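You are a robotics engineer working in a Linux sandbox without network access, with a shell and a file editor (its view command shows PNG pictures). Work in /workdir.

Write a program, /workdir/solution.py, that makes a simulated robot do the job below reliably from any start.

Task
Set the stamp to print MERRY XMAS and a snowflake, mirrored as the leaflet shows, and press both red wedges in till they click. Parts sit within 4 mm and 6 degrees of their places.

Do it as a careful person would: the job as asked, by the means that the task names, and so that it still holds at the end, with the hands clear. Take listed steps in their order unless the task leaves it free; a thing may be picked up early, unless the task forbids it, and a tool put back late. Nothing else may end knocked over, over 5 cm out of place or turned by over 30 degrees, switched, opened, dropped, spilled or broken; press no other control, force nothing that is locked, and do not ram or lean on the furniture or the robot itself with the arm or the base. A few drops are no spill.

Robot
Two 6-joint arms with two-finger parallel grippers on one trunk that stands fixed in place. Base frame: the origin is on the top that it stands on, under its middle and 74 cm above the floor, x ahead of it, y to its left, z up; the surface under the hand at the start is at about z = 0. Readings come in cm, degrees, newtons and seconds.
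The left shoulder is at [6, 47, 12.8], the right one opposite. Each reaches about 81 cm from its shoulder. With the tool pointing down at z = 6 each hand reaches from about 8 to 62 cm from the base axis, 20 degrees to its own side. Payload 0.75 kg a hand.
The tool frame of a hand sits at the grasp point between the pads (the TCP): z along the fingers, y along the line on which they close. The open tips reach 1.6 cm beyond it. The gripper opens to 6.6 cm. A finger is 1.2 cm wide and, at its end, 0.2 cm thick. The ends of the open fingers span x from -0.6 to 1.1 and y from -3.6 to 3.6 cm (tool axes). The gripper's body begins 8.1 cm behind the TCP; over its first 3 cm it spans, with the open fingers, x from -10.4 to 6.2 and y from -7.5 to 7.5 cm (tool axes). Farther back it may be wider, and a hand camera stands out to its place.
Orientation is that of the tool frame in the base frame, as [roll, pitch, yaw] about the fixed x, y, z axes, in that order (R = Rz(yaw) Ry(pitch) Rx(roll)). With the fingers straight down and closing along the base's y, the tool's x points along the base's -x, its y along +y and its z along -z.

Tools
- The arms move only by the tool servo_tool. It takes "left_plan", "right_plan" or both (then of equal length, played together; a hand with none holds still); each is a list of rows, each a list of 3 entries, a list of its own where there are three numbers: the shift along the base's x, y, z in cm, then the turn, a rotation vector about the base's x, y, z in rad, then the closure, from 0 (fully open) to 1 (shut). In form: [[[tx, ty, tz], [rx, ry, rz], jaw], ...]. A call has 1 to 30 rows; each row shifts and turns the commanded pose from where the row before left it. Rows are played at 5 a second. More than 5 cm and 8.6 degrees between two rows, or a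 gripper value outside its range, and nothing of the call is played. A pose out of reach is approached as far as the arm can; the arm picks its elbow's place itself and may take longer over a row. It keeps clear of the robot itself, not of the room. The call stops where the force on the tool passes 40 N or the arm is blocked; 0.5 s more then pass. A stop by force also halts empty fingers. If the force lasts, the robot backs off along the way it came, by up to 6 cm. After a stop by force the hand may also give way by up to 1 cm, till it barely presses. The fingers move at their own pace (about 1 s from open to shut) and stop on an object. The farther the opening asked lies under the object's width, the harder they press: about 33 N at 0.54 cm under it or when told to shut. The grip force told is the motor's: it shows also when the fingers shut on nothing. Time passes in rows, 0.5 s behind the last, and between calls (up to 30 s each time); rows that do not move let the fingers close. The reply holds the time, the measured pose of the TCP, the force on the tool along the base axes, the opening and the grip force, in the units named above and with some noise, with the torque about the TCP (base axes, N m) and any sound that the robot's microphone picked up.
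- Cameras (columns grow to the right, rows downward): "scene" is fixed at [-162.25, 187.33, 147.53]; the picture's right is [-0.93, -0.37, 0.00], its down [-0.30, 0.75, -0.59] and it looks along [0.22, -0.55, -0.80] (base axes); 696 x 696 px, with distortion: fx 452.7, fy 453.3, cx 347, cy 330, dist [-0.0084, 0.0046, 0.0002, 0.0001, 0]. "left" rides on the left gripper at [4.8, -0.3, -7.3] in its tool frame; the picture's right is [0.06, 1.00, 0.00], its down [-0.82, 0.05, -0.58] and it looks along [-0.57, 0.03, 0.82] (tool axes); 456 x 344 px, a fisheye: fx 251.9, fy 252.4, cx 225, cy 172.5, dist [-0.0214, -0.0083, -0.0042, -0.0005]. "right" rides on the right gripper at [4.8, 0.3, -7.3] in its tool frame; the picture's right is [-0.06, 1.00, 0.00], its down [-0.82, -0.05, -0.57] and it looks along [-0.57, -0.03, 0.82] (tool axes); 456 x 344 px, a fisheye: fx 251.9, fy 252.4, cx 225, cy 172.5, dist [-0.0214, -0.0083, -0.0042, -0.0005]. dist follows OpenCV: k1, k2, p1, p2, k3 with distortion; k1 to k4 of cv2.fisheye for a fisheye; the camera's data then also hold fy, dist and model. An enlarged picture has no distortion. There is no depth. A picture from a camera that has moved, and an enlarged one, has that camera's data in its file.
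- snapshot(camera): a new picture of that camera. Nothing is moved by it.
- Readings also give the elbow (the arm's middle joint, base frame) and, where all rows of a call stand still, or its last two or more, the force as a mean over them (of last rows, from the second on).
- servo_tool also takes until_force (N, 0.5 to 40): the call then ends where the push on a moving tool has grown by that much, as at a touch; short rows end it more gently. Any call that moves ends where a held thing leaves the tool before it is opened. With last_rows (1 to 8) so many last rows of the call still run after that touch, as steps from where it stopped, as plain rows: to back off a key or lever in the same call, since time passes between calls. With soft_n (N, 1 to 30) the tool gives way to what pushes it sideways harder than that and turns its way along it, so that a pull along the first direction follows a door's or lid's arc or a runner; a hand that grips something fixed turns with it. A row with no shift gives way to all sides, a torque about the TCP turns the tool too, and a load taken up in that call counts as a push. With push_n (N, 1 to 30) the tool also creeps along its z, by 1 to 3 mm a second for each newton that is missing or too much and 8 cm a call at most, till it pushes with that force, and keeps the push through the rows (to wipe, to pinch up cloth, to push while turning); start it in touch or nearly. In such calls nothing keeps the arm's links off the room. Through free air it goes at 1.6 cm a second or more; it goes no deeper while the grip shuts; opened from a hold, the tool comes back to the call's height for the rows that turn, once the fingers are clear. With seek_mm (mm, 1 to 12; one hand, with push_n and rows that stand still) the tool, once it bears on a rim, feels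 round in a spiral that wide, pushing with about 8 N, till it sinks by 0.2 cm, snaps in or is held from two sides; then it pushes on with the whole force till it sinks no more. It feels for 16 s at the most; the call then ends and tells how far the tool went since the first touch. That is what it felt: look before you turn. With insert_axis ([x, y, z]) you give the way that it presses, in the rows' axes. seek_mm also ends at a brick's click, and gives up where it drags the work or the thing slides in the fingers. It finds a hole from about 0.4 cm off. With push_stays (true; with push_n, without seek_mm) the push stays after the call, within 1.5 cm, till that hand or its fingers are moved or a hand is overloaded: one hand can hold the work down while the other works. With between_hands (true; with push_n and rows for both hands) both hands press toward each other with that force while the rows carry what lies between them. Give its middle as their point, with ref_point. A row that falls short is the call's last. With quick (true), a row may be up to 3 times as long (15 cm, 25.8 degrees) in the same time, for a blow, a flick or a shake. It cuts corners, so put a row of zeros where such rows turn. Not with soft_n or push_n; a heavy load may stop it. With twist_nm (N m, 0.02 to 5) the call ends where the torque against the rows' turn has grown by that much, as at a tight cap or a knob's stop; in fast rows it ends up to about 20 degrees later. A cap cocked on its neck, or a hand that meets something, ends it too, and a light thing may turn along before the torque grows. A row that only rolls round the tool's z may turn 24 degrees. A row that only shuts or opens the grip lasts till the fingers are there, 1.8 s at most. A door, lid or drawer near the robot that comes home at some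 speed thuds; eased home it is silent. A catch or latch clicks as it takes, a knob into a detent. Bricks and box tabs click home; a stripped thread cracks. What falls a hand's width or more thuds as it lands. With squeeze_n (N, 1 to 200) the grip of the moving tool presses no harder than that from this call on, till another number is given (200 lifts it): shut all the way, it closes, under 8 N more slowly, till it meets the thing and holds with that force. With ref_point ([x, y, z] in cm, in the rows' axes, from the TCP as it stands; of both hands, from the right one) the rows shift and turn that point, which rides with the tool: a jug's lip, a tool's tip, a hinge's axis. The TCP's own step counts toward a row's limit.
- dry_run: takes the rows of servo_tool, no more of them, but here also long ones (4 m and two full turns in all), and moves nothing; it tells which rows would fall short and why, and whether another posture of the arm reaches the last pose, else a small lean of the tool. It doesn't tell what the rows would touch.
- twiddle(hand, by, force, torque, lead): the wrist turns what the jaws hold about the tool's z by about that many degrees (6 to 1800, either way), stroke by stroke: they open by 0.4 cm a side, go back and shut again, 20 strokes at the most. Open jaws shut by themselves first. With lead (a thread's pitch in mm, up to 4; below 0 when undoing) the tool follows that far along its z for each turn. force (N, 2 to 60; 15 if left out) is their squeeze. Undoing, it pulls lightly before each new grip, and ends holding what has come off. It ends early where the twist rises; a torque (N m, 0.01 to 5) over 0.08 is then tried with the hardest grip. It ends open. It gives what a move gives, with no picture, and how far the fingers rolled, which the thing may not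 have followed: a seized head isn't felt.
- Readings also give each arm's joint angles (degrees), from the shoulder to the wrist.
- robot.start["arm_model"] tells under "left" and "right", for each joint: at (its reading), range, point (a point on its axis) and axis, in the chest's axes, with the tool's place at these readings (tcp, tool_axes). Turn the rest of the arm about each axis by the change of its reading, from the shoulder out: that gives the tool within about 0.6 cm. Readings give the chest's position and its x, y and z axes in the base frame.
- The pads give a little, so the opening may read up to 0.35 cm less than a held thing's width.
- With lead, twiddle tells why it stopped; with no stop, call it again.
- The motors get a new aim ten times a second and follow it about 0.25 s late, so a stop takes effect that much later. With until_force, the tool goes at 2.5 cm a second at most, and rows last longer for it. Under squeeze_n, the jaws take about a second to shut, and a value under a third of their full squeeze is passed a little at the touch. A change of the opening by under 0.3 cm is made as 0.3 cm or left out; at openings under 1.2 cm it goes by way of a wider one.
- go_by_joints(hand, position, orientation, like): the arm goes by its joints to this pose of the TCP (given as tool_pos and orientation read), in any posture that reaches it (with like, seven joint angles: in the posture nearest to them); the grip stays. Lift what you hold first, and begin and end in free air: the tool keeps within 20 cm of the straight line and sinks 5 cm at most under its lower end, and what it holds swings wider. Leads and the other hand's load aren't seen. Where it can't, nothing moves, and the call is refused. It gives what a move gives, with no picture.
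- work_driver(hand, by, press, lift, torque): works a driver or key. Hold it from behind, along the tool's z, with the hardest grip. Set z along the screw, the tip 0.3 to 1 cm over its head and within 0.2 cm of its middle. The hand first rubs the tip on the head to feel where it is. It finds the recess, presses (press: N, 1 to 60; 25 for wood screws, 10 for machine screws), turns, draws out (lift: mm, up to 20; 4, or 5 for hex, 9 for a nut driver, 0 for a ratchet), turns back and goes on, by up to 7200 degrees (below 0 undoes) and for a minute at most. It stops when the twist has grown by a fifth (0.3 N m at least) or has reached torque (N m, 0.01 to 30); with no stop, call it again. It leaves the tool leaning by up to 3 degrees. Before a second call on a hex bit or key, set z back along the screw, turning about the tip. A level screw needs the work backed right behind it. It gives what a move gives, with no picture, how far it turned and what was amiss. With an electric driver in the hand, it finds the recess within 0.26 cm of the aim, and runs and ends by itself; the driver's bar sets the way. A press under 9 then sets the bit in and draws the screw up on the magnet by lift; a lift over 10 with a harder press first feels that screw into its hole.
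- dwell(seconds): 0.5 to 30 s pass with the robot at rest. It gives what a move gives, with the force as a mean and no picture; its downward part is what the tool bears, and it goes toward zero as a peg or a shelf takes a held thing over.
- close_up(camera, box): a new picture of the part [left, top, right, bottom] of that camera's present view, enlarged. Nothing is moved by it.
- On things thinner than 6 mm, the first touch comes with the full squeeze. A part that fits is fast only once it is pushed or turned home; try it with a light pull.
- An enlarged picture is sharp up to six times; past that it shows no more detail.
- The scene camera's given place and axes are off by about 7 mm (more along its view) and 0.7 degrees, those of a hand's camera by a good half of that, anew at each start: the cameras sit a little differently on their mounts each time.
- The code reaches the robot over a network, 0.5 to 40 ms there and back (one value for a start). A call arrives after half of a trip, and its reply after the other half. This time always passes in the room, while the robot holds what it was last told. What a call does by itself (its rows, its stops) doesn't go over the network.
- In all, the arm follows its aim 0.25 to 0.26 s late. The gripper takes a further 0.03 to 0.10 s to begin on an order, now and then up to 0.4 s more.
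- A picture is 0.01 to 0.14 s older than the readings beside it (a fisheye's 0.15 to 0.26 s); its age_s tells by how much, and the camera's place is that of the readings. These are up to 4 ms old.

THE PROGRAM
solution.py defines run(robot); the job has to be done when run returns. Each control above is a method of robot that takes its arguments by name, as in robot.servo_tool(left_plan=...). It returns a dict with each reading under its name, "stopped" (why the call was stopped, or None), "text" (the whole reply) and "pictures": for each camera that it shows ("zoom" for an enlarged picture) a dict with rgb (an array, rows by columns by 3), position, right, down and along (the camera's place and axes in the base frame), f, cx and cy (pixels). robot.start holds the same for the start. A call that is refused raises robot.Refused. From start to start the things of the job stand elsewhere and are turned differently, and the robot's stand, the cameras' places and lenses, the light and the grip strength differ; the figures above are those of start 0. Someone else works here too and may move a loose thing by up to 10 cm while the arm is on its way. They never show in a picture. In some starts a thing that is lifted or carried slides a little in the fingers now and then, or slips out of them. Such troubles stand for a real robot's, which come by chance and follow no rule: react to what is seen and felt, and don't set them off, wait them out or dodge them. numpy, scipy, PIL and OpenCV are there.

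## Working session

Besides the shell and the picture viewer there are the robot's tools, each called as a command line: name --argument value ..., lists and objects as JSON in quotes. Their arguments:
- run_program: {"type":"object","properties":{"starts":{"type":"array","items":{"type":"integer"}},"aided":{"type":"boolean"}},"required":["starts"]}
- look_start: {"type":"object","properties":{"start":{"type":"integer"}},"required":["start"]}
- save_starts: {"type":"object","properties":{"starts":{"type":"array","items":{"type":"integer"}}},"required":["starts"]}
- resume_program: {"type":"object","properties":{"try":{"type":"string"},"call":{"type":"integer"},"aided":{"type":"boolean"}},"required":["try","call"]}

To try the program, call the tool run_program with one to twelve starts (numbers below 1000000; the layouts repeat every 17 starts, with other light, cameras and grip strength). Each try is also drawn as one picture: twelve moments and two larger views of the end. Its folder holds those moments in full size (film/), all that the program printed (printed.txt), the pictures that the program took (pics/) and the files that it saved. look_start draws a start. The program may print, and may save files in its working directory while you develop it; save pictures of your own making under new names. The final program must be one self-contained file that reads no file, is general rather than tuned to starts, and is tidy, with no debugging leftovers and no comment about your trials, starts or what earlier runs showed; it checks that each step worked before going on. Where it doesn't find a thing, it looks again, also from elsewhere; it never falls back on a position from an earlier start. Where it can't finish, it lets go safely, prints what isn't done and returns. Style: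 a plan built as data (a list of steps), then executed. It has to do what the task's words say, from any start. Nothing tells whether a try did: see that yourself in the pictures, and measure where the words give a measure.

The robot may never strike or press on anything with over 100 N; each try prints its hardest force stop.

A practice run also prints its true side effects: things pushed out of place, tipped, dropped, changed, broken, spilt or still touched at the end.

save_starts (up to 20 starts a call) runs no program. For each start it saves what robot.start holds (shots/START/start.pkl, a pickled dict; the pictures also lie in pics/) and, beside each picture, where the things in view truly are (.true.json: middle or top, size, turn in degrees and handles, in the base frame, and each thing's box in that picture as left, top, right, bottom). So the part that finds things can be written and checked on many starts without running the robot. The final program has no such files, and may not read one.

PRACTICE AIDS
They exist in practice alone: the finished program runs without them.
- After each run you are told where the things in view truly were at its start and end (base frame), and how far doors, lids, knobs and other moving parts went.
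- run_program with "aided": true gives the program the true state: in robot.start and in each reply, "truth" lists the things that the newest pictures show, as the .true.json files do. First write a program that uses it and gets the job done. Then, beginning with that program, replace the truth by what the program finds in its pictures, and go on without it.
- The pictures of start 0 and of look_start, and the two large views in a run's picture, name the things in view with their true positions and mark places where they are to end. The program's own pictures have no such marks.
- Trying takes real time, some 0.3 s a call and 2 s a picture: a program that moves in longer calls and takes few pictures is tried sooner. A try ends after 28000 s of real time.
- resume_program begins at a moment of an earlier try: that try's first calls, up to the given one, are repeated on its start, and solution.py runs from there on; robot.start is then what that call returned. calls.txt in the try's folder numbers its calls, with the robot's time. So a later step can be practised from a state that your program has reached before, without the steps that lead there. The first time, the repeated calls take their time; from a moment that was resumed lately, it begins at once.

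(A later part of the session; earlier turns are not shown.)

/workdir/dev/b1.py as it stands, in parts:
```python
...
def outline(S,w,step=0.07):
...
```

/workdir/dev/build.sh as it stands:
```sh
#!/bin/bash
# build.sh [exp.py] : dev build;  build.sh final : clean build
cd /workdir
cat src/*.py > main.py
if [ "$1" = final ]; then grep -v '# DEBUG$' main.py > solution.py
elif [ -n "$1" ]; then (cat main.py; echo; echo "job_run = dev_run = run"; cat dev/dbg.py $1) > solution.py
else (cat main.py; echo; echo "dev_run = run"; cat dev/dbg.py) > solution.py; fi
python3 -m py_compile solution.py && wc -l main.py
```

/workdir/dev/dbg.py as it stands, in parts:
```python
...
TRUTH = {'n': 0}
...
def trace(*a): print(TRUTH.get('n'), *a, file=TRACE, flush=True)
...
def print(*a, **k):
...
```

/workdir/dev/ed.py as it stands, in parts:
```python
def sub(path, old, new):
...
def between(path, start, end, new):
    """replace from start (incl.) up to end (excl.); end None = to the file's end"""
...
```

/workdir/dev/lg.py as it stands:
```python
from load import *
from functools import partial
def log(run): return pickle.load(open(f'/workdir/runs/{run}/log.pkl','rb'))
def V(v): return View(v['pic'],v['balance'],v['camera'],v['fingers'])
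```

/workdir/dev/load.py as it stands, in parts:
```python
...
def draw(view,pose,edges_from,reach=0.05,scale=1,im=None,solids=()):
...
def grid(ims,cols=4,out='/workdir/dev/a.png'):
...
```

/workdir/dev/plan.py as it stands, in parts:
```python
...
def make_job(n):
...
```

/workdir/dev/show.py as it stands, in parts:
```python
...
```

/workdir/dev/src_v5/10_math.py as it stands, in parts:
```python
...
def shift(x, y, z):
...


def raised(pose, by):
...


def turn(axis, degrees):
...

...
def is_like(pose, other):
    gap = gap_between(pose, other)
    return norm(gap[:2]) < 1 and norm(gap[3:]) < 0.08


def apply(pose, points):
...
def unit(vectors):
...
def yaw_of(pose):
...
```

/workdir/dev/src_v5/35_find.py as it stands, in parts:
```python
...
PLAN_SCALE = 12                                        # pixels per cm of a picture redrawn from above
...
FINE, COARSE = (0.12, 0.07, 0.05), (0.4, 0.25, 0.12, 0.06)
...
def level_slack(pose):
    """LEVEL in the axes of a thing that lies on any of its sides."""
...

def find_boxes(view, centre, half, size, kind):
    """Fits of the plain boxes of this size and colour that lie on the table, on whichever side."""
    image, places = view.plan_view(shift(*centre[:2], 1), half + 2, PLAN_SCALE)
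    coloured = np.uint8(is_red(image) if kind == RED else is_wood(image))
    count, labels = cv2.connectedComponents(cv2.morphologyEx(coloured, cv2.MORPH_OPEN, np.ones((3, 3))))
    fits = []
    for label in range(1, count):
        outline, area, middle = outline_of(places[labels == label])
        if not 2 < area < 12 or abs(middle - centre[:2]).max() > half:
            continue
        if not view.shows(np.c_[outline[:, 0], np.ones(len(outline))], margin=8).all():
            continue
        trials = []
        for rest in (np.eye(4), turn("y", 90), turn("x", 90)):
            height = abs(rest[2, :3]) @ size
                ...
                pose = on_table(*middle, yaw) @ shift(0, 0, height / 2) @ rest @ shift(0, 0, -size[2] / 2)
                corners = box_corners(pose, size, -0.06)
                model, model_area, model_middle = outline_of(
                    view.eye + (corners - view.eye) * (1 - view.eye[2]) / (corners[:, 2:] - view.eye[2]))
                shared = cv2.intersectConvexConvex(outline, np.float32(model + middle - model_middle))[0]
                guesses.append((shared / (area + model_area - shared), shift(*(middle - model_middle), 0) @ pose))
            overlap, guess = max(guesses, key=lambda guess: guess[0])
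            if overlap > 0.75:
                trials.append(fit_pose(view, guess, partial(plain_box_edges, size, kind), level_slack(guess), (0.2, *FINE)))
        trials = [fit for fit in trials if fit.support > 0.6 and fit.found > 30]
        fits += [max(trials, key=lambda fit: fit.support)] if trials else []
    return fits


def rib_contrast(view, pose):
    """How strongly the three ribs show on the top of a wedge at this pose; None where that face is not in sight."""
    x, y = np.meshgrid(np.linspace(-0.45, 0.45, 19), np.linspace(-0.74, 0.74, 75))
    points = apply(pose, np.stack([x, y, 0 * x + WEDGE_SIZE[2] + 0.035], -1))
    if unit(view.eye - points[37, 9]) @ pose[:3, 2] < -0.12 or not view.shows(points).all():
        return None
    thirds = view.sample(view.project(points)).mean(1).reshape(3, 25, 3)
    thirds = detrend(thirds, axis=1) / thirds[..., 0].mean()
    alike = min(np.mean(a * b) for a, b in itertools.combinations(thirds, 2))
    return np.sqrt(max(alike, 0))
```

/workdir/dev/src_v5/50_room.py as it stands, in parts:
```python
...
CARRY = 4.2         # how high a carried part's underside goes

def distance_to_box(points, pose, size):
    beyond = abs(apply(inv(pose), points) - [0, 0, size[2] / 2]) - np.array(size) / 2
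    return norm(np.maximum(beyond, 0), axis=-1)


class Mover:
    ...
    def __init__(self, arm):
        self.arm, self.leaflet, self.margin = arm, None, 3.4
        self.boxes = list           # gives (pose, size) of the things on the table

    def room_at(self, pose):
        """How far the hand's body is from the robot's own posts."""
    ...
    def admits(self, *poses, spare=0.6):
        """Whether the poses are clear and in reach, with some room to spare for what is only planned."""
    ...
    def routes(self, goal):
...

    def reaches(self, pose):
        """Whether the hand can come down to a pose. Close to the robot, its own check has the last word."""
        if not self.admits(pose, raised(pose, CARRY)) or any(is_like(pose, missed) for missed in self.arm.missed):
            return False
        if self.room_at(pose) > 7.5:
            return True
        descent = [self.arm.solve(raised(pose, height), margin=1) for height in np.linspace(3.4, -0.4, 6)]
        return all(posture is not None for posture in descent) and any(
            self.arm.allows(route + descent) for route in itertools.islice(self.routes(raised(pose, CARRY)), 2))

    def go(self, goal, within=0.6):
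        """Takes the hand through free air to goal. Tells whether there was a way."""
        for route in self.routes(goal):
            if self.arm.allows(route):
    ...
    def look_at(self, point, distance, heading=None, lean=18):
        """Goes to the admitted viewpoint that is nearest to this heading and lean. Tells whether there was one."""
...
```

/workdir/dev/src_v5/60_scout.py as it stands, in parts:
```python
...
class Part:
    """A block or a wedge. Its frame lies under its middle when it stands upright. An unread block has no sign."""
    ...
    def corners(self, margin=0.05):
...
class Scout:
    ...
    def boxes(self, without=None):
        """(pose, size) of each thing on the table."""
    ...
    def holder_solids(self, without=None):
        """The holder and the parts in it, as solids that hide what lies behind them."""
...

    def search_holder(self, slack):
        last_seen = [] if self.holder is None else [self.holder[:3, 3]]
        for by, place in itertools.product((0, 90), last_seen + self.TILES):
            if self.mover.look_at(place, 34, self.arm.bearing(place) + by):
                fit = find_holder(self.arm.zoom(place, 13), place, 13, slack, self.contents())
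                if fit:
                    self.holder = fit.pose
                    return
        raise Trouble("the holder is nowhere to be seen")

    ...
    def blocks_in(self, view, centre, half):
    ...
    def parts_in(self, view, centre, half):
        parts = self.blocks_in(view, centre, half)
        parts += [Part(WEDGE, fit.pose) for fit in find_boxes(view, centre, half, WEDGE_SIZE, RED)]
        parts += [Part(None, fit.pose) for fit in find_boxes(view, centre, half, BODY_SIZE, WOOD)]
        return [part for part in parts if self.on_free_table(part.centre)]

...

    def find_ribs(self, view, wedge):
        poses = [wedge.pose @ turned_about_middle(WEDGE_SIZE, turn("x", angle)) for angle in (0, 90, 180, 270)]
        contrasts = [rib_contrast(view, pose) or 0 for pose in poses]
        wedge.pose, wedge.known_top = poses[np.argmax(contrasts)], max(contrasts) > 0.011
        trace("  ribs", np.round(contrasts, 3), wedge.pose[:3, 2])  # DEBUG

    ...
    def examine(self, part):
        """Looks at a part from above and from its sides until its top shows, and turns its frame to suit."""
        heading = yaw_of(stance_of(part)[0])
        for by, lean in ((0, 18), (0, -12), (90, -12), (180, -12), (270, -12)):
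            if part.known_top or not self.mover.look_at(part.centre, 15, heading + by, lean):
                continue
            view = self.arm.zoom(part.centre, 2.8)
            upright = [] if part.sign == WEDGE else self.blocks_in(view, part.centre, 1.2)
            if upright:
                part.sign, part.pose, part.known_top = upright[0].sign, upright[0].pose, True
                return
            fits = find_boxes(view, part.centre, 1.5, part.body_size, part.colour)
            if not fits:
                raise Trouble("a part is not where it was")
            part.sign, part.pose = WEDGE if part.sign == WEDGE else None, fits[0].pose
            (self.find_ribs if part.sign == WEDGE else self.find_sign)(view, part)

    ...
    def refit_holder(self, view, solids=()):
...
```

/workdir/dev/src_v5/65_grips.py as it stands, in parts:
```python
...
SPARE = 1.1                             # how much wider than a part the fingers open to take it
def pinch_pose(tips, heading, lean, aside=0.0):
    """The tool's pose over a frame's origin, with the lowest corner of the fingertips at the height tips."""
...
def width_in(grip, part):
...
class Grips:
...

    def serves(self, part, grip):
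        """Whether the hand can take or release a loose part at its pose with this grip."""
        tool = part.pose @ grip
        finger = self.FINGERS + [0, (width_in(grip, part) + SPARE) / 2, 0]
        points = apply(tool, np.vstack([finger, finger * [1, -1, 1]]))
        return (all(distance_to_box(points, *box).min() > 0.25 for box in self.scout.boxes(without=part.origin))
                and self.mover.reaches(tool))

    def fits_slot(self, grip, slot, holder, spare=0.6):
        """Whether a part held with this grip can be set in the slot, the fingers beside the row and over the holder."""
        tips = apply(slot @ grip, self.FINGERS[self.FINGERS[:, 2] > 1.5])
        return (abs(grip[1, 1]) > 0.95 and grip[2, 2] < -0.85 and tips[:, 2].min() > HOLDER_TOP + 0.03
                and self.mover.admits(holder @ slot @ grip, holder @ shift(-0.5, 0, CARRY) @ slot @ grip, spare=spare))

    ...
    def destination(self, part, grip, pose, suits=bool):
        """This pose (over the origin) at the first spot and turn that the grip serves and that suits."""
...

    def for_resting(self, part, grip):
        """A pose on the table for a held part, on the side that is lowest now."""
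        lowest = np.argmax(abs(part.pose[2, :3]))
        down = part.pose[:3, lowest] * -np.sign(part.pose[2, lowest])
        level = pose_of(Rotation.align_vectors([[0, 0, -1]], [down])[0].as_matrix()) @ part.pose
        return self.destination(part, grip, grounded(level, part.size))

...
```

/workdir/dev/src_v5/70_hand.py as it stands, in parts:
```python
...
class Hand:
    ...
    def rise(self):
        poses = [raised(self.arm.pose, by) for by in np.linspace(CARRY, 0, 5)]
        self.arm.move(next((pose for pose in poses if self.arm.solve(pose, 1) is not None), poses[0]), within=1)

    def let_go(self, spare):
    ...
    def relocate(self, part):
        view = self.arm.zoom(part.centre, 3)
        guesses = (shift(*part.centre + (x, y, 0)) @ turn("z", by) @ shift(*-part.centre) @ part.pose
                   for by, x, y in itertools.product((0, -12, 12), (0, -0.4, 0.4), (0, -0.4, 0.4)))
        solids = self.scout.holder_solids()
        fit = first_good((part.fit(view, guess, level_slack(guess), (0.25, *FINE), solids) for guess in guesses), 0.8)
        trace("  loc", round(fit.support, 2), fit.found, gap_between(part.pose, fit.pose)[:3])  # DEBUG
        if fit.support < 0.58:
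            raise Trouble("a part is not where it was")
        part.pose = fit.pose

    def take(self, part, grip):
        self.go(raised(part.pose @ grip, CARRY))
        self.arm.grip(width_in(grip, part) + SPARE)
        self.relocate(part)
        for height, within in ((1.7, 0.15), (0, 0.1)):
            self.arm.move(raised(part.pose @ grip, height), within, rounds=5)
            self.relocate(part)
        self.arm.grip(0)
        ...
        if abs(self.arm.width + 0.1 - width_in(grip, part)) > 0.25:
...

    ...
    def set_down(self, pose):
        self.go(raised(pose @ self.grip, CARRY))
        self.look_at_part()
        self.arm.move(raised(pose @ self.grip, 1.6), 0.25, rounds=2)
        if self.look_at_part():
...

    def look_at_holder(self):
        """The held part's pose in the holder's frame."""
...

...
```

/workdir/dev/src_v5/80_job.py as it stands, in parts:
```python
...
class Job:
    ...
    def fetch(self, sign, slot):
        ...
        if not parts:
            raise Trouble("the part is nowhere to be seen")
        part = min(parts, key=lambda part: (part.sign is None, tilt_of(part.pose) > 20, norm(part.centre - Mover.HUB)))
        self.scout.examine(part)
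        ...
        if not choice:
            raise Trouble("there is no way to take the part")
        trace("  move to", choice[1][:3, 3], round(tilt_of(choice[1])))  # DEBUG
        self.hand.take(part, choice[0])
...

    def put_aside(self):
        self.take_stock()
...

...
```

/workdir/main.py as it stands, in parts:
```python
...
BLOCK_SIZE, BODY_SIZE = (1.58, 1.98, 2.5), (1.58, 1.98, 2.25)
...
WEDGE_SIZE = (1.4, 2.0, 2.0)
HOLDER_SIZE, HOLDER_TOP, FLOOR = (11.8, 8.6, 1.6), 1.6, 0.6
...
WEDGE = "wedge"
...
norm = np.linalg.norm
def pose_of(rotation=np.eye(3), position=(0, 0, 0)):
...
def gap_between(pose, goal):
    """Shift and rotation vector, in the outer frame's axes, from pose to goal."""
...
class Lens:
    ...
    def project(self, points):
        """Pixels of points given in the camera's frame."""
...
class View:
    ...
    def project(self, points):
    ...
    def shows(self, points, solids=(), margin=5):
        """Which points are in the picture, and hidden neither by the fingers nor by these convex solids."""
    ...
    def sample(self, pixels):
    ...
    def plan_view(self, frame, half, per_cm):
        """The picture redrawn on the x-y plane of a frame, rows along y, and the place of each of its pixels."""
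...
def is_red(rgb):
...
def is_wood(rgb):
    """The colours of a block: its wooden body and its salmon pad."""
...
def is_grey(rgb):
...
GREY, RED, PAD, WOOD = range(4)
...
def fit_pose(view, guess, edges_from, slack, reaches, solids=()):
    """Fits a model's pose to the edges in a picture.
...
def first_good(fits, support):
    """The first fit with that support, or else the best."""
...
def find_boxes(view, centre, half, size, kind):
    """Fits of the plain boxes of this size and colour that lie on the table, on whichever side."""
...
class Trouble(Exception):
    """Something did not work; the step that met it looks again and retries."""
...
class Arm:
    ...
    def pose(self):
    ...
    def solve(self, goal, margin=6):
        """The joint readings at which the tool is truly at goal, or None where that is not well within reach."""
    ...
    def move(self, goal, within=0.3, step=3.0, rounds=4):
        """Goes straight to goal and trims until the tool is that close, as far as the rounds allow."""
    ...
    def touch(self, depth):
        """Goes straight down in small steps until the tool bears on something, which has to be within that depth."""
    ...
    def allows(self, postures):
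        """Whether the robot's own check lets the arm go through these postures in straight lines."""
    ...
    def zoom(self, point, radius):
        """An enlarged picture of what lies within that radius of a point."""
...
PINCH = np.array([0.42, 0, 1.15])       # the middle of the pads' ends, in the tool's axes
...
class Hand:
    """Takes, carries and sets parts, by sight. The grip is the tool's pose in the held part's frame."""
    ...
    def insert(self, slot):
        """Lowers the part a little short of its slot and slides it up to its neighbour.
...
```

```bash
cd /workdir; python3 dev/show.py 024_start60 788 812 | cut -c1-200; cat > /tmp/a.py <<'E'
import sys; sys.path.insert(0,'/workdir/dev')
from plan import *
def cmdpose(run, upto):
    L=log(run); j=make_job(9); arm=j.arm
    # integrate the commanded pose from the start
    st=L['calls']; P=None; out={}
    for n,name,k,rep in st:
        if n>upto: break
        if name=='servo_tool' and 'right_plan' in k:
            read=pose_of(Rotation.from_euler("xyz", rep["right_orientation"], degrees=True).as_matrix(), rep["right_tool_pos"])
            if P is None: P=read.copy()
            else:
                for r in k['right_plan']:
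                    P=pose_of(Rotation.from_rotvec(r[1]).as_matrix()@P[:3,:3],P[:3,3]+r[0])
            out[n]=(P.copy(),read)
        elif name=='dry_run':
            Q=out[max(out)][1].copy() if out else None
            if Q is None: continue
            ends=[]
            for r in k['right_plan']:
                Q=pose_of(Rotation.from_rotvec(r[1]).as_matrix()@Q[:3,:3],Q[:3,3]+r[0]); ends.append(Q)
            out[-n]=(ends,rep['text'],k['right_plan'][-1][2])
    return out
o=cmdpose('024_start60',812)
for n in (612,613,614,615,658,659,793,794,795,796):
    if -n in o:
        e,t,c=o[-n]; print(n,len(e),e[-7][:3,3] if len(e)>6 else '',e[-1][:3,3],Rotation.from_matrix(e[-1][:3,:3]).as_euler('xyz',degrees=True),c,t[:420])
for n in sorted(k for k in o if k>0)[::40]+[610,791]:
    if n in o: print(n,gap_between(o[n][1],o[n][0])*[1,1,1,57,57,57])
E
python3 /tmp/a.py
```

```text
== 024_start60
788 10 [29.74, -35.62, 25.67] [-178.0, -21.9, -91.1] [39.1, -11.5, 0.0, 99.9, -18.5, 103.8, -52.7] w 6.57 None [2.44, 2.19, 1.47] 
789 close_up
790 dry_run every row is in reach
791 13 [21.07, -47.58, 7.03] [-176.9, -19.1, -142.2] [12.4, -19.8, 0.0, 144.7, -11.5, 71.6, -20.7] w 6.57 None [0.4, 0.2, 1.3] 
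792 close_up
793 dry_run right hand would fall short: row 2, 3, 4, 5, 6, 7 (row 2: the arm would meet the robot's body; short by 0.7 cm and 1.0 degrees; another posture of the arm reaches the last pose)
794 dry_run right hand would fall short: row 7, 8, 9, 10, 11 (row 7: the arm would meet the robot's body; short by 0.5 cm and 0.0 degrees; another posture of the arm reaches the last pose)
795 dry_run right hand would fall short: row 2, 3 (row 2: the arm would meet the robot's body; short by 0.4 cm and 1.0 degrees; another posture of the arm reaches the last pose)
796 dry_run every row is in reach
797 dry_run every row is in reach
798 dry_run every row is in reach
799 8 [20.37, -47.93, 5.59] [179.6, -40.9, -142.4] [15.6, -0.7, 0.0, 138.4, -14.0, 81.5, -14.9] w 6.53 None [-1.16, -2.0, 0.16] 
800 3 [20.27, -47.93, 5.61] [179.4, -41.4, -142.3] [15.6, -0.5, 0.0, 138.3, -13.9, 81.8, -14.9] w 3.14 None [-2.14, -1.21, -0.07] 
801 close_up
802 5 [19.88, -47.76, 3.39] [178.5, -41.1, -141.3] [16.1, 3.0, 0.0, 140.3, -13.6, 76.5, -14.1] w 3.14 None [0.83, -0.33, 1.54] 
803 5 [20.0, -47.81, 3.16] [178.9, -40.6, -141.1] [16.1, 3.0, 0.0, 140.5, -14.0, 75.6, -14.1] w 3.14 None [1.32, 0.53, 0.06] 
804 5 [20.31, -47.79, 3.41] [179.4, -40.2, -141.4] [16.1, 2.6, 0.0, 140.0, -14.1, 76.0, -14.1] w 3.14 None [-0.19, 0.75, -2.27] 
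805 5 [20.19, -47.82, 3.43] [179.2, -40.4, -141.3] [16.1, 2.6, 0.0, 140.1, -14.1, 76.2, -14.1] w 3.14 None [0.58, 0.63, 1.03] 
806 close_up
807 5 [20.02, -47.91, 1.64] [178.4, -41.0, -140.4] [16.0, 6.4, 0.0, 140.9, -14.5, 72.3, -13.7] w 3.14 None [0.66, 0.65, 1.58] 
808 5 [20.06, -47.9, 1.53] [178.5, -40.8, -140.4] [16.0, 6.5, 0.0, 141.0, -14.5, 71.9, -13.6] w 3.14 None [1.93, 1.0, 4.34] 
809 5 [20.08, -47.81, 1.53] [178.6, -40.4, -140.9] [16.0, 6.3, 0.0, 141.1, -14.2, 71.8, -13.5] w 3.14 None [2.65, 0.27, -1.54] 
810 close_up
811 3 [20.08, -47.8, 1.53] [178.6, -40.2, -140.9] [16.0, 6.1, 0.0, 141.2, -14.1, 71.6, -13.4] w 1.88 None [2.62, 0.8, -0.55] 
812 6 [20.3, -47.85, 5.77] [179.9, -40.4, -142.3] [16.0, -1.5, 0.0, 138.6, -14.0, 81.6, -14.8] w 1.88 None [-0.18, 0.05, -2.19] 
612 8 [ 19.98 -47.95   5.89] [ 19.97 -47.85   1.26] [ 179.23  -36.7  -141.77] 0.0 right hand would fall short: row 1, 2, 3, 4, 5, 6, 7, 8 (row 1: the arm would meet the robot's body; short by 0.4 cm and 5.0 degrees; no clear posture reaches the last pose from here; it does with the tool turned by [-9.0, 12.0, 0.0] degrees about the base axes)
613 10 [ 19.98 -47.95   5.89] [ 19.97 -47.85   1.26] [ 179.23  -36.7  -141.77] 0.0 right hand would fall short: row 4, 5, 6, 7, 8, 9, 10 (row 4: the arm would meet the robot's body; short by 1.6 cm and 4.0 degrees; no clear posture reaches the last pose from here; it does with the tool turned by [-9.0, 12.0, 0.0] degrees about the base axes)
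614 8 [ 20.05 -47.93   5.82] [ 20.04 -47.84   1.19] [ 178.67  -40.62 -141.53] 0.0 right hand would fall short: row 1, 2, 3, 4, 5, 6, 7, 8 (row 1: the arm would meet the robot's body; short by 0.8 cm and 10.0 degrees; no clear posture reaches the last pose from here; it does with the tool turned by [-9.0, 12.0, 0.0] degrees about the base axes)
615 10 [ 20.05 -47.93   5.82] [ 20.04 -47.84   1.19] [ 178.67  -40.62 -141.53] 0.0 right hand would fall short: row 4, 5, 6, 7, 8, 9, 10 (row 4: the arm would meet the robot's body; short by 1.4 cm and 4.0 degrees; no clear posture reaches the last pose from here; it does with the tool turned by [-9.0, 12.0, 0.0] degrees about the base axes)
658 7 [ 20.06 -47.89   5.89] [ 20.05 -47.79   1.26] [ 179.23  -36.71 -141.11] 0.0 right hand would fall short: row 1, 2, 3, 4, 5, 6, 7 (row 1: the arm would meet the robot's body; short by 0.3 cm and 3.0 degrees; no clear posture reaches the last pose from here; it does with the tool turned by [-9.0, 12.0, 0.0] degrees about the base axes)
659 11 [ 20.06 -47.89   5.89] [ 20.05 -47.79   1.26] [ 179.23  -36.71 -141.11] 0.0 right hand would fall short: row 5, 6, 7, 8, 9, 10, 11 (row 5: the arm would meet the robot's body; short by 0.8 cm and 2.0 degrees; no clear posture reaches the last pose from here; it does with the tool turned by [-9.0, 12.0, 0.0] degrees about the base axes)
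793 7 [ 20.08 -47.91   5.89] [ 20.06 -47.81   1.26] [ 179.23  -36.72 -141.11] 0.0 right hand would fall short: row 2, 3, 4, 5, 6, 7 (row 2: the arm would meet the robot's body; short by 0.7 cm and 1.0 degrees; another posture of the arm reaches the last pose)
794 11 [ 20.08 -47.91   5.89] [ 20.06 -47.81   1.26] [ 179.23  -36.72 -141.11] 0.0 right hand would fall short: row 7, 8, 9, 10, 11 (row 7: the arm would meet the robot's body; short by 0.5 cm and 0.0 degrees; another posture of the arm reaches the last pose)
795 7 [ 20.15 -47.89   5.83] [ 20.14 -47.81   1.2 ] [ 178.67  -40.63 -140.87] 0.0 right hand would fall short: row 2, 3 (row 2: the arm would meet the robot's body; short by 0.4 cm and 1.0 degrees; another posture of the arm reaches the last pose)
796 11 [ 20.15 -47.89   5.83] [ 20.14 -47.81   1.2 ] [ 178.67  -40.63 -140.87] 0.0 every row is in reach
3 [0. 0. 0. 0. 0. 0.]
99 [ 0.09  0.34 -0.04  1.07 -1.76 -0.25]
164 [ 0.11  0.28 -0.31  0.88 -1.83 -0.27]
234 [-0.11  0.16 -0.83  0.51 -1.37 -0.02]
300 [ 0.26 -0.26 -0.81  0.45 -1.31 -0.16]
366 [-0.06  0.17 -0.27  1.71 -1.97 -0.17]
435 [-0.12  0.41 -0.63  0.65 -1.12 -0.51]
503 [ 0.19  0.22 -0.52  1.64 -1.08 -0.24]
568 [-0.04  0.14 -0.11  1.15 -2.1  -0.17]
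699 [-0.38 -0.61 -0.79  0.68 -0.09 -2.48]
610 [-0.64 -0.81 -1.16 -1.77 -0.35 -2.41]
791 [-0.43 -0.52 -1.12 -1.05  0.28 -2.8 ]
```

```bash
cd /workdir; cat dev/load.py; cat > /tmp/a.py <<'E'
import sys; sys.path.insert(0,'/workdir/dev')
from plan import *
L=log('024_start61'); c=np.array([28.48,-13.65,0.7]); ims=[]
for v in L['views']:
    if 446<v['n']<=508:
        w=V(v)
        if w.shows(c[None],margin=15)[0]:
            f=find_boxes(w,c,2,WEDGE_SIZE,RED)
            print(v['n'],v['who'],[(round(x.support,2),x.found) for x in f], norm(w.eye-c).round())
            p=w.project(c[None])[0].astype(int); im=v['pic']['rgb'][max(p[1]-40,0):p[1]+40,max(p[0]-40,0):p[0]+40]
            ims.append(cv2.resize(im,(320,320),interpolation=cv2.INTER_CUBIC))
cv2.imwrite('/workdir/dev/a.png',np.hstack(ims)[...,::-1])
E
python3 /tmp/a.py
```

```text
import glob,sys,pickle,json,time
sys.path.insert(0,'/workdir/dev')
_src=''.join(open(f).read() for f in sorted(glob.glob('/workdir/src/*.py')))
open('/workdir/main.py','w').write(_src)
exec(compile(_src,'/workdir/main.py','exec'))
np.set_printoptions(precision=2,suppress=True,linewidth=200)
def bgr(view,scale=1): return cv2.resize(np.clip(view.rgb[:,:,::-1]*1.2,0,255).astype(np.uint8),None,fx=scale,fy=scale)
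def draw(view,pose,edges_from,reach=0.05,scale=1,im=None,solids=()):
    im=bgr(view,scale) if im is None else im
    edges=edges_from(apply(inv(pose),view.eye)); edges=edges[view.shows(apply(pose,edges[:,:3]),solids)]
    if not len(edges): return im
    f,n,g=find_edges(view,pose,edges,reach); u=view.project(apply(pose,edges[:,:3]))
    for a,b,ok in zip(u,f,g):
        if abs(a).max()<3000: cv2.circle(im,tuple(np.round((a+.5)*scale-.5).astype(int).tolist()),1,(0,255,0) if ok and norm(a-b)<1.5 else (0,255,255) if ok else (255,0,255),-1)
    return im
def draw_fingers(view,im,scale=1):
    for c in view.fingers: cv2.polylines(im,[cv2.convexHull(np.int32(view.project(c)*scale))],True,(255,128,0))
    return im
def grid(ims,cols=4,out='/workdir/dev/a.png'):
    ims=list(ims); h=max(i.shape[0] for i in ims); w=max(i.shape[1] for i in ims)
    ims=[np.pad(i,((0,h-i.shape[0]),(0,w-i.shape[1]),(0,0))) for i in ims]
    while len(ims)%cols: ims.append(ims[0]*0)
    cv2.imwrite(out,np.vstack([np.hstack(ims[i:i+cols]) for i in range(0,len(ims),cols)]))
def label(im,t): cv2.putText(im,str(t),(3,14),0,.5,(0,255,255),1); return im
TRUTH={}
def trace(*a): print(*a)
451 ['run', 'attempt', 'recover', 'search_holder'] [] 35.0
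454 ['set_part', 'fetch', 'take_stock', 'survey'] [] 34.0
475 ['set_part', 'fetch', 'take_stock', 'survey'] [] 34.0
```

View /workdir/dev/a.png

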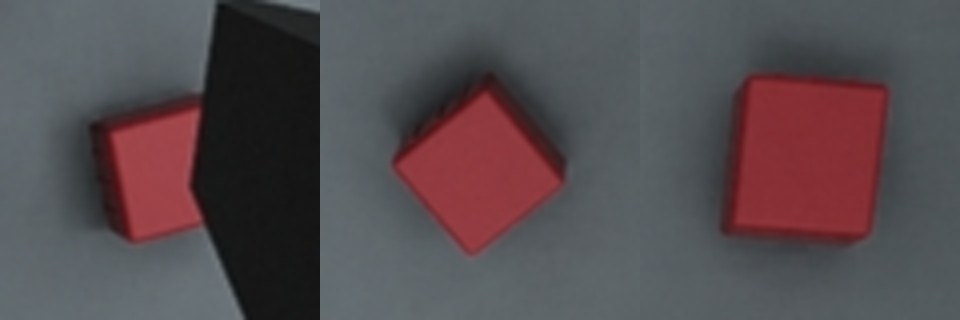

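```bash
cd /workdir; cat > /tmp/a.py <<'E'
import sys; sys.path.insert(0,'/workdir/dev')
from plan import *
import plan, load
L=log('024_start61'); c=np.array([28.48,-13.65,0.7]); ims=[]
_f=load.fit_pose
def fp(*a,**k):
    r=_f(*a,**k); print('   fit',round(r.support,2),r.found,r.pose[:3,3],r.pose[:3,2]); FITS.append(r); return r
load.fit_pose=fp
for v in L['views']:
    if v['n'] in (454,475):
        w=V(v); FITS=[]
        print(v['n']); f=find_boxes(w,c,2,WEDGE_SIZE,RED)
        for r in FITS:
            im=draw(w,r.pose,partial(plain_box_edges,WEDGE_SIZE,RED),scale=4); p=(w.project(c[None])[0]*4).astype(int)
            ims.append(im[max(p[1]-130,0):p[1]+130,max(p[0]-130,0):p[0]+130])
if ims: grid(ims)
E
python3 /tmp/a.py
```

```text
454
   fit 0.39 28 [ 28.53 -13.76  -0.01] [ 0. -0.  1.]
   fit 0.54 39 [ 27.91 -14.43   0.68] [ 0.59  0.81 -0.  ]
   fit 0.39 28 [ 27.71 -13.19   0.99] [ 0.82 -0.58 -0.  ]
475
   fit 0.42 30 [ 28.5  -13.46  -0.01] [-0.  0.  1.]
   fit 0.58 42 [ 27.91 -14.48   0.66] [0.58 0.81 0.  ]
   fit 0.42 30 [ 27.69 -12.87   0.99] [ 0.81 -0.59  0.  ]
```

View /workdir/dev/a.png

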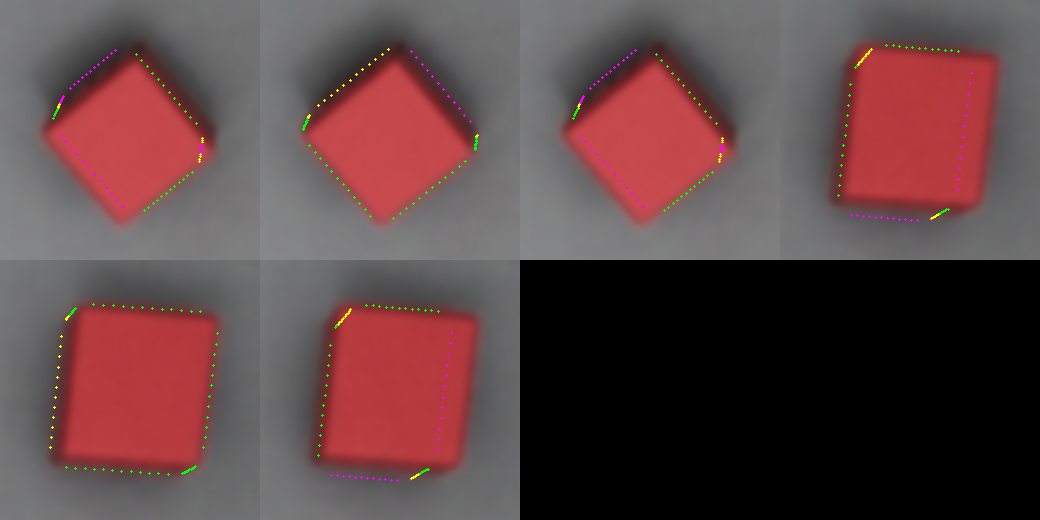

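```bash
cd /workdir; cat > /tmp/e.py <<'E'
import sys; sys.path.insert(0,'/workdir/dev')
from ed import *
# slanted approach and margin
sub('10_math.py','return norm(gap[:2]) < 1 and','return norm(gap[:2]) < 3 and')
sub('50_room.py','''def distance_to_box(''','''def backed(tool, by):
    """The tool raised by that much; a tool that leans far also draws back the way it leans."""
    slope = tool[:2, 2] / tool[2, 2]
    return shift(*by * unit(slope) * max(norm(slope) - 0.3, 0), by) @ tool


def distance_to_box(''')
between('50_room.py','    def reaches(self, pose):','    def go(','''    def reaches(self, pose):
        """Whether the hand can come down to a pose. Close to the robot, its own check has the last word."""
        if not self.admits(pose, backed(pose, CARRY)) or any(is_like(pose, missed) for missed in self.arm.missed):
            return False
        if self.room_at(pose) > 7.5:
            return True
        to_post = min(self.POSTS[:, :2] - pose[:2, 3], key=norm)
        nearer = shift(*self.leeway * unit(to_post), 0) @ pose
        descent = [self.arm.solve(backed(nearer, height), margin=1) for height in np.linspace(CARRY, -0.3, 7)]
        return all(posture is not None for posture in descent) and any(
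            self.arm.allows(route + descent) for route in itertools.islice(self.routes(backed(pose, CARRY)), 2))

''')
sub('50_room.py','''        self.boxes = list ''','''        self.leeway = 0.8           # how much nearer to the robot a pose must be able to go
        self.boxes = list ''')
sub('70_hand.py','poses = [raised(self.arm.pose, by) for by','poses = [backed(self.arm.pose, by) for by')
sub('70_hand.py','self.go(raised(part.pose @ grip, CARRY))','self.go(backed(part.pose @ grip, CARRY))')
sub('70_hand.py','self.arm.move(raised(part.pose @ grip, height), within, rounds=5)','self.arm.move(backed(part.pose @ grip, height), within, rounds=5)')
sub('70_hand.py','self.go(raised(pose @ self.grip, CARRY))','self.go(backed(pose @ self.grip, CARRY))')
sub('70_hand.py','self.arm.move(raised(pose @ self.grip, 1.6), 0.25, rounds=2)','self.arm.move(backed(pose @ self.grip, 1.6), 0.25, rounds=2)')

# plain boxes: both looks, known things left out
between('35_find.py','def find_boxes(','    count, labels','''def find_boxes(view, centre, half, sign, solids=()):
    """The parts of this kind that lie on the table, on whichever side, beside these solids; found by their outline."""
    part, parts = Part(sign, None), []
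    size = part.body_size
    image, places = view.plan_view(shift(*centre[:2], 1), half + 2, PLAN_SCALE)
    coloured = np.uint8((is_red if sign == WEDGE else is_wood)(image) & view.shows(places, solids))
''')
sub('35_find.py','''    fits = []
    for label''','''    for label''')
between('35_find.py','                trials.append(fit_pose(','def rib_contrast','''                trials.append(part.fit(view, guess, level_slack(guess), (0.2, *FINE), solids))
        trials = [fit for fit in trials if fit.support > 0.5 and fit.found > 28]
        parts += [Part(sign, max(trials, key=lambda fit: fit.support).pose)] if trials else []
    return parts


''')
between('60_scout.py','        parts = self.blocks_in(view, centre, half)','        return [part for part in parts if self.on_free','''        parts = self.blocks_in(view, centre, half)
        solids = [part.corners(0.1) for part in parts] + self.holder_solids()
        parts += find_boxes(view, centre, half, WEDGE, solids) + find_boxes(view, centre, half, None, solids)
''')
between('60_scout.py','            fits = find_boxes(view, part.centre, 1.5','            (self.find_ribs if','''            boxes = find_boxes(view, part.centre, 1.5, WEDGE if part.sign == WEDGE else None, self.solids(part))
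            if not boxes:
                raise Trouble("a part is not where it was")
            part.sign, part.pose = boxes[0].sign, boxes[0].pose
''')
sub('60_scout.py','''    def search_holder(''','''    def solids(self, without=None):
        """All known things as solids."""
        return self.holder_solids() + [part.corners(0.1) for part in self.loose if part is not without]

    def search_holder(''')
sub('70_hand.py','''        solids = self.scout.holder_solids()
        fit = first_good((part.fit(view, guess, level_slack''','''        solids = self.scout.solids(without=part)
        fit = first_good((part.fit(view, guess, level_slack''')

# strays
sub('60_scout.py','''    def find_ribs(''','''    def find_stray(self):
        """Points that fill a part which has fallen on or against the holder: the space that every view shows taken."""
        cells = np.mgrid[-8.5:8.6:0.2, -7:7.1:0.2, 0.4:5.3:0.2].reshape(3, -1).T
        points = apply(self.holder, cells[distance_to_box(cells, np.eye(4), HOLDER_SIZE) > 0.15])
        points = points[np.all([distance_to_box(points, *box) > 0.15 for box in self.boxes()], 0) & (points[:, 1] < 2)]
        centre, sightings = apply(self.holder, (0, 0, HOLDER_TOP)), np.zeros(len(points))
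        for by, lean in ((0, 18), (0, -12), (90, -12), (180, -12), (270, -12)):
            if self.mover.look_at(centre, 24, yaw_of(self.holder) + by, lean):
                view = self.arm.zoom(centre, 10)
                self.refit_holder(view)
                rgb = view.sample(view.project(points[:, None]))[:, 0]
                behind = view.eye + (points - view.eye) * view.eye[2] / (view.eye[2] - points[:, 2:])
                sightings += (is_wood(rgb) | is_red(rgb)) & view.shows(behind, self.solids()[1:])
                sightings[is_grey(rgb) & view.shows(points, self.solids())] = -np.inf
        points = points[sightings >= 2]
        crowds = [points[norm(points - point, axis=1) < 1.9] for point in points[::10]]
        trace("  stray", len(points), [len(crowd) for crowd in crowds][::20])  # DEBUG
        if max(map(len, crowds), default=0) < 80:
            raise Trouble("the part is nowhere to be seen")
        return max(crowds, key=len)

    def find_ribs(''')
between('65_grips.py','    def serves(self, part, grip):','    def fits_slot','''    def has_room(self, tool, opening, without):
        """Whether the fingers, this far open, are clear of all things but one."""
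        finger = self.FINGERS + [0, opening / 2, 0]
        points = apply(tool, np.vstack([finger, finger * [1, -1, 1]]))
        return all(distance_to_box(points, *box).min() > 0.25 for box in self.scout.boxes(without))

    def serves(self, part, grip):
        """Whether the hand can take or release a loose part at its pose with this grip."""
        tool = part.pose @ grip
        return self.has_room(tool, width_in(grip, part) + SPARE, part.origin) and self.mover.reaches(tool)

''')
sub('65_grips.py','''    def for_resting(''','''    def for_plucking(self, points, without):
        """(tool's pose, opening, tool's pose over a free place) for a thing that is known only by points that fill it."""
        spans = []
        for heading in range(0, 360, 15):
            turned = apply(turn("z", -heading), points)[:, :2]
            spans.append((np.ptp(turned[:, 1]), turn("z", heading) @ shift(*(turned.min(0) + turned.max(0)) / 2, 0)))
        heights = [tips for tips in (0.3, HOLDER_TOP + 0.1, FLOOR + BLOCK_SIZE[2] + 0.1) if tips < points[:, 2].max() - 0.1]
        for spare, lean, (width, frame), tips in itertools.product(
                (SPARE, 0.4), (0, -16, 16), sorted(spans, key=lambda span: span[0]), heights):
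            grip = pinch_pose(tips, 0, lean)
            if self.has_room(raised(frame @ grip, 0.2), width + spare, without) and self.mover.reaches(frame @ grip):
                pose = self.destination(Part(None, frame), grip, pose_of(frame[:3, :3]))
                if pose is not None:
                    return frame @ grip, width + spare, pose @ grip
        return None

    def for_resting(''')
sub('70_hand.py','''    def look_at_holder(self):''','''    def pluck(self, tool, opening, goal):
        """Pinches whatever lies at the tool's pose and lowers it onto the table under goal, by touch."""
        self.go(backed(tool, CARRY))
        self.arm.grip(opening)
        for height in (1.7, 0):
            self.arm.move(backed(tool, height), within=0.15)
        self.arm.grip(0)
        trace("  pluck", self.arm.width)  # DEBUG
        if not self.arm.holds:
            raise Trouble("the fingers missed a part")
        self.rise()
        self.go(backed(goal, CARRY))
        self.arm.move(raised(goal, 0.4), within=0.4)
        self.arm.touch(4)
        self.let_go(SPARE)
        self.rise()

    def look_at_holder(self):''')
sub('80_job.py','''            raise Trouble("the part is nowhere to be seen")
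''','''            return self.pluck(self.scout.find_stray())
''')
sub('80_job.py','''            raise Trouble("there is no way to take the part")
''','''            self.mover.leeway = max(self.mover.leeway - 0.4, -0.4)
            return self.pluck(part.corners(0), part)
''')
sub('80_job.py','''    def put_aside(self):''','''    def pluck(self, points, part=None):
        """Puts a part that allows no proper grip where it lies onto the free table."""
        choice = self.grips.for_plucking(points, part)
        if choice is None:
            raise Trouble("there is no way to take the part")
        self.surveyed = False
        self.hand.pluck(*choice)

    def put_aside(self):''')
sub('80_job.py','tries=5','tries=7')
E
python3 /tmp/e.py; dev/build.sh; ls dev/e*.py | tr '\n' ' '; cat dev/e29.py 2>/dev/null | head -30; grep -n "grip \|seated" runs/024_start62/trace.txt | head -60
```

```text
1744 main.py
dev/e1.py dev/e2.py dev/e3.py dev/e30.py dev/e4.py dev/ed.py 7:70   grip 1.87 33.2 [ 0.01 -0.02  0.  ]
37:95   seated M 0.85 78 [ 0.05 -0.03 -0.  ] [ 0.1 -0.4 -0.1]
42:107   grip 1.87 33.0 [-0.03 -0.18 -0.  ]
78:137   seated E 0.85 87 [0.02 0.01 0.04] [ 0.   0.2 -0.2]
83:148   grip 1.87 33.3 [-0.04  0.   -0.04]
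107:169   seated R 0.88 91 [ 0.03 -0.01 -0.01] [0.  0.  0.3]
112:180   grip 1.87 33.3 [-0.11 -0.08 -0.2 ]
151:211   seated R 0.87 89 [ 0.03  0.03 -0.02] [-0.2  0.   0.3]
156:220   grip 1.87 32.7 [0.06 0.04 0.03]
180:241   seated Y 0.87 60 [-0.01  0.04 -0.04] [-0.1 -0.3 -0.1]
185:256   grip 1.87 33.2 [-0.07 -0.09 -0.09]
209:277   seated X 0.93 80 [ 0.02  0.   -0.01] [-0.3 -0.  -0.1]
214:292   grip 1.87 32.9 [0.09 0.08 0.02]
256:330   seated M 0.85 77 [ 0.04 -0.02 -0.01] [-0.3 -0.3  0.1]
261:345   grip 1.87 32.8 [0.19 0.23 0.17]
300:377   seated A 0.78 62 [ 0.02 -0.03  0.  ] [-0.1  0.2  0.2]
305:388   grip 1.87 32.5 [0.12 0.08 0.05]
335:414   seated S 0.84 90 [0.01 0.01 0.02] [-0.4  0.1  0.1]
340:426   grip 1.87 32.6 [0.11 0.02 0.16]
364:447   seated * 0.81 59 [ 0.01 -0.02 -0.02] [-0.   0.1  0.2]
371:464   grip 1.87 32.8 [-0.08 -0.07  0.01]
389:495   grip 1.87 33.4 [ 0.07 -0.03 -0.02]
418:524   seated wedge 1.0 48 [-0.06 -0.    0.03] [-0.4 -0.   0.9]
425:541   grip 1.92 33.0 [0.03 0.04 0.06]
442:576   grip 1.87 33.4 [0.1  0.   0.05]
457:614   grip 1.87 32.4 [ 0.05  0.1  -0.04]
482:640   seated wedge 1.0 48 [-0.05  0.    0.02] [-0.2 -0.1  0.4]
484:644   seated M 1.0 92 [ 0.02  0.   -0.04] [0.7 0.  0.1]
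485:644   seated E 1.0 81 [0.01 0.02 0.01] [-0.   0.1  0. ]
486:644   seated R 1.0 82 [ 0.02 -0.   -0.  ] [0.1 0.1 0.4]
487:644   seated R 1.0 82 [ 0.02  0.02 -0.  ] [-0.3 -0.   0.3]
488:644   seated Y 0.97 57 [-0.03  0.03 -0.01] [-0.1 -0.   0.1]
489:644   seated X 1.0 71 [ 0.01 -0.   -0.01] [-0.3  0.1 -0. ]
490:644   seated M 1.0 86 [ 0.03 -0.01 -0.04] [ 0.  -0.3 -0. ]
491:644   seated A 1.0 60 [ 0.02 -0.02 -0.  ] [0.2 0.1 0. ]
492:644   seated S 1.0 84 [ 0.03 -0.    0.01] [-0.2 -0.   0.3]
493:644   seated * 1.0 61 [ 0.03 -0.04 -0.  ] [-0.6 -0.2  0.3]
494:644   seated wedge 1.0 48 [-0.05  0.01 -0.02] [-0.2 -0.4  0.7]
495:644   seated wedge 1.0 33 [-0.06 -0.   -0.01] [-0.2 -0.1  0.3]
```

```bash
cd /workdir; cat > dev/e31.py <<'E'

_insert = Hand.insert
RNG = []
def insert(s, slot):
    rng = RNG[0]
    if rng.random() < 0.45 and (slot[0, 3], slot[1, 3]) not in RNG[1]:
        RNG[1].append((slot[0, 3], slot[1, 3]))
        mode = rng.choice(['table', 'holder', 'holder', 'groove'])
        short = shift(-0.4, 0, 0) @ slot
        if mode == 'table':
            goal = s.arm.pose @ shift(*PINCH) @ turn('y', rng.uniform(-25, 25)) @ turn('x', rng.uniform(-25, 25)) @ shift(*-PINCH)
        elif mode == 'holder':
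            goal = s.scout.holder @ shift(rng.uniform(-2.5, 1), rng.uniform(-2.5, 2.5), CARRY - FLOOR) @ short @ turn('z', rng.uniform(-25, 25)) @ s.grip
        else:
            goal = s.scout.holder @ raised(short, CARRY - FLOOR) @ s.grip
        if s.mover.admits(goal) and s.mover.go(goal):
            s.arm.grip(s.arm.width + 1.5); s.hand_drop = True
            s.arm.move(raised(s.arm.pose, 1.5), within=1); s.arm.grip(0)
            s.arm.zoom(apply(s.arm.pose, (0, 0, 6)), 6)
            print('DROP', s.part.sign, mode, 'call', TRUTH['n'])
    _insert(s, slot)
Hand.insert = insert
def dev_run(robot):
    RNG.extend([np.random.default_rng(int(abs(robot.start['right_tool_pos'][0] * 1000 + robot.start['left_tool_pos'][2] * 77))), []])
    job_run(robot)
E
dev/build.sh dev/e31.py
```

```text
1744 main.py
```

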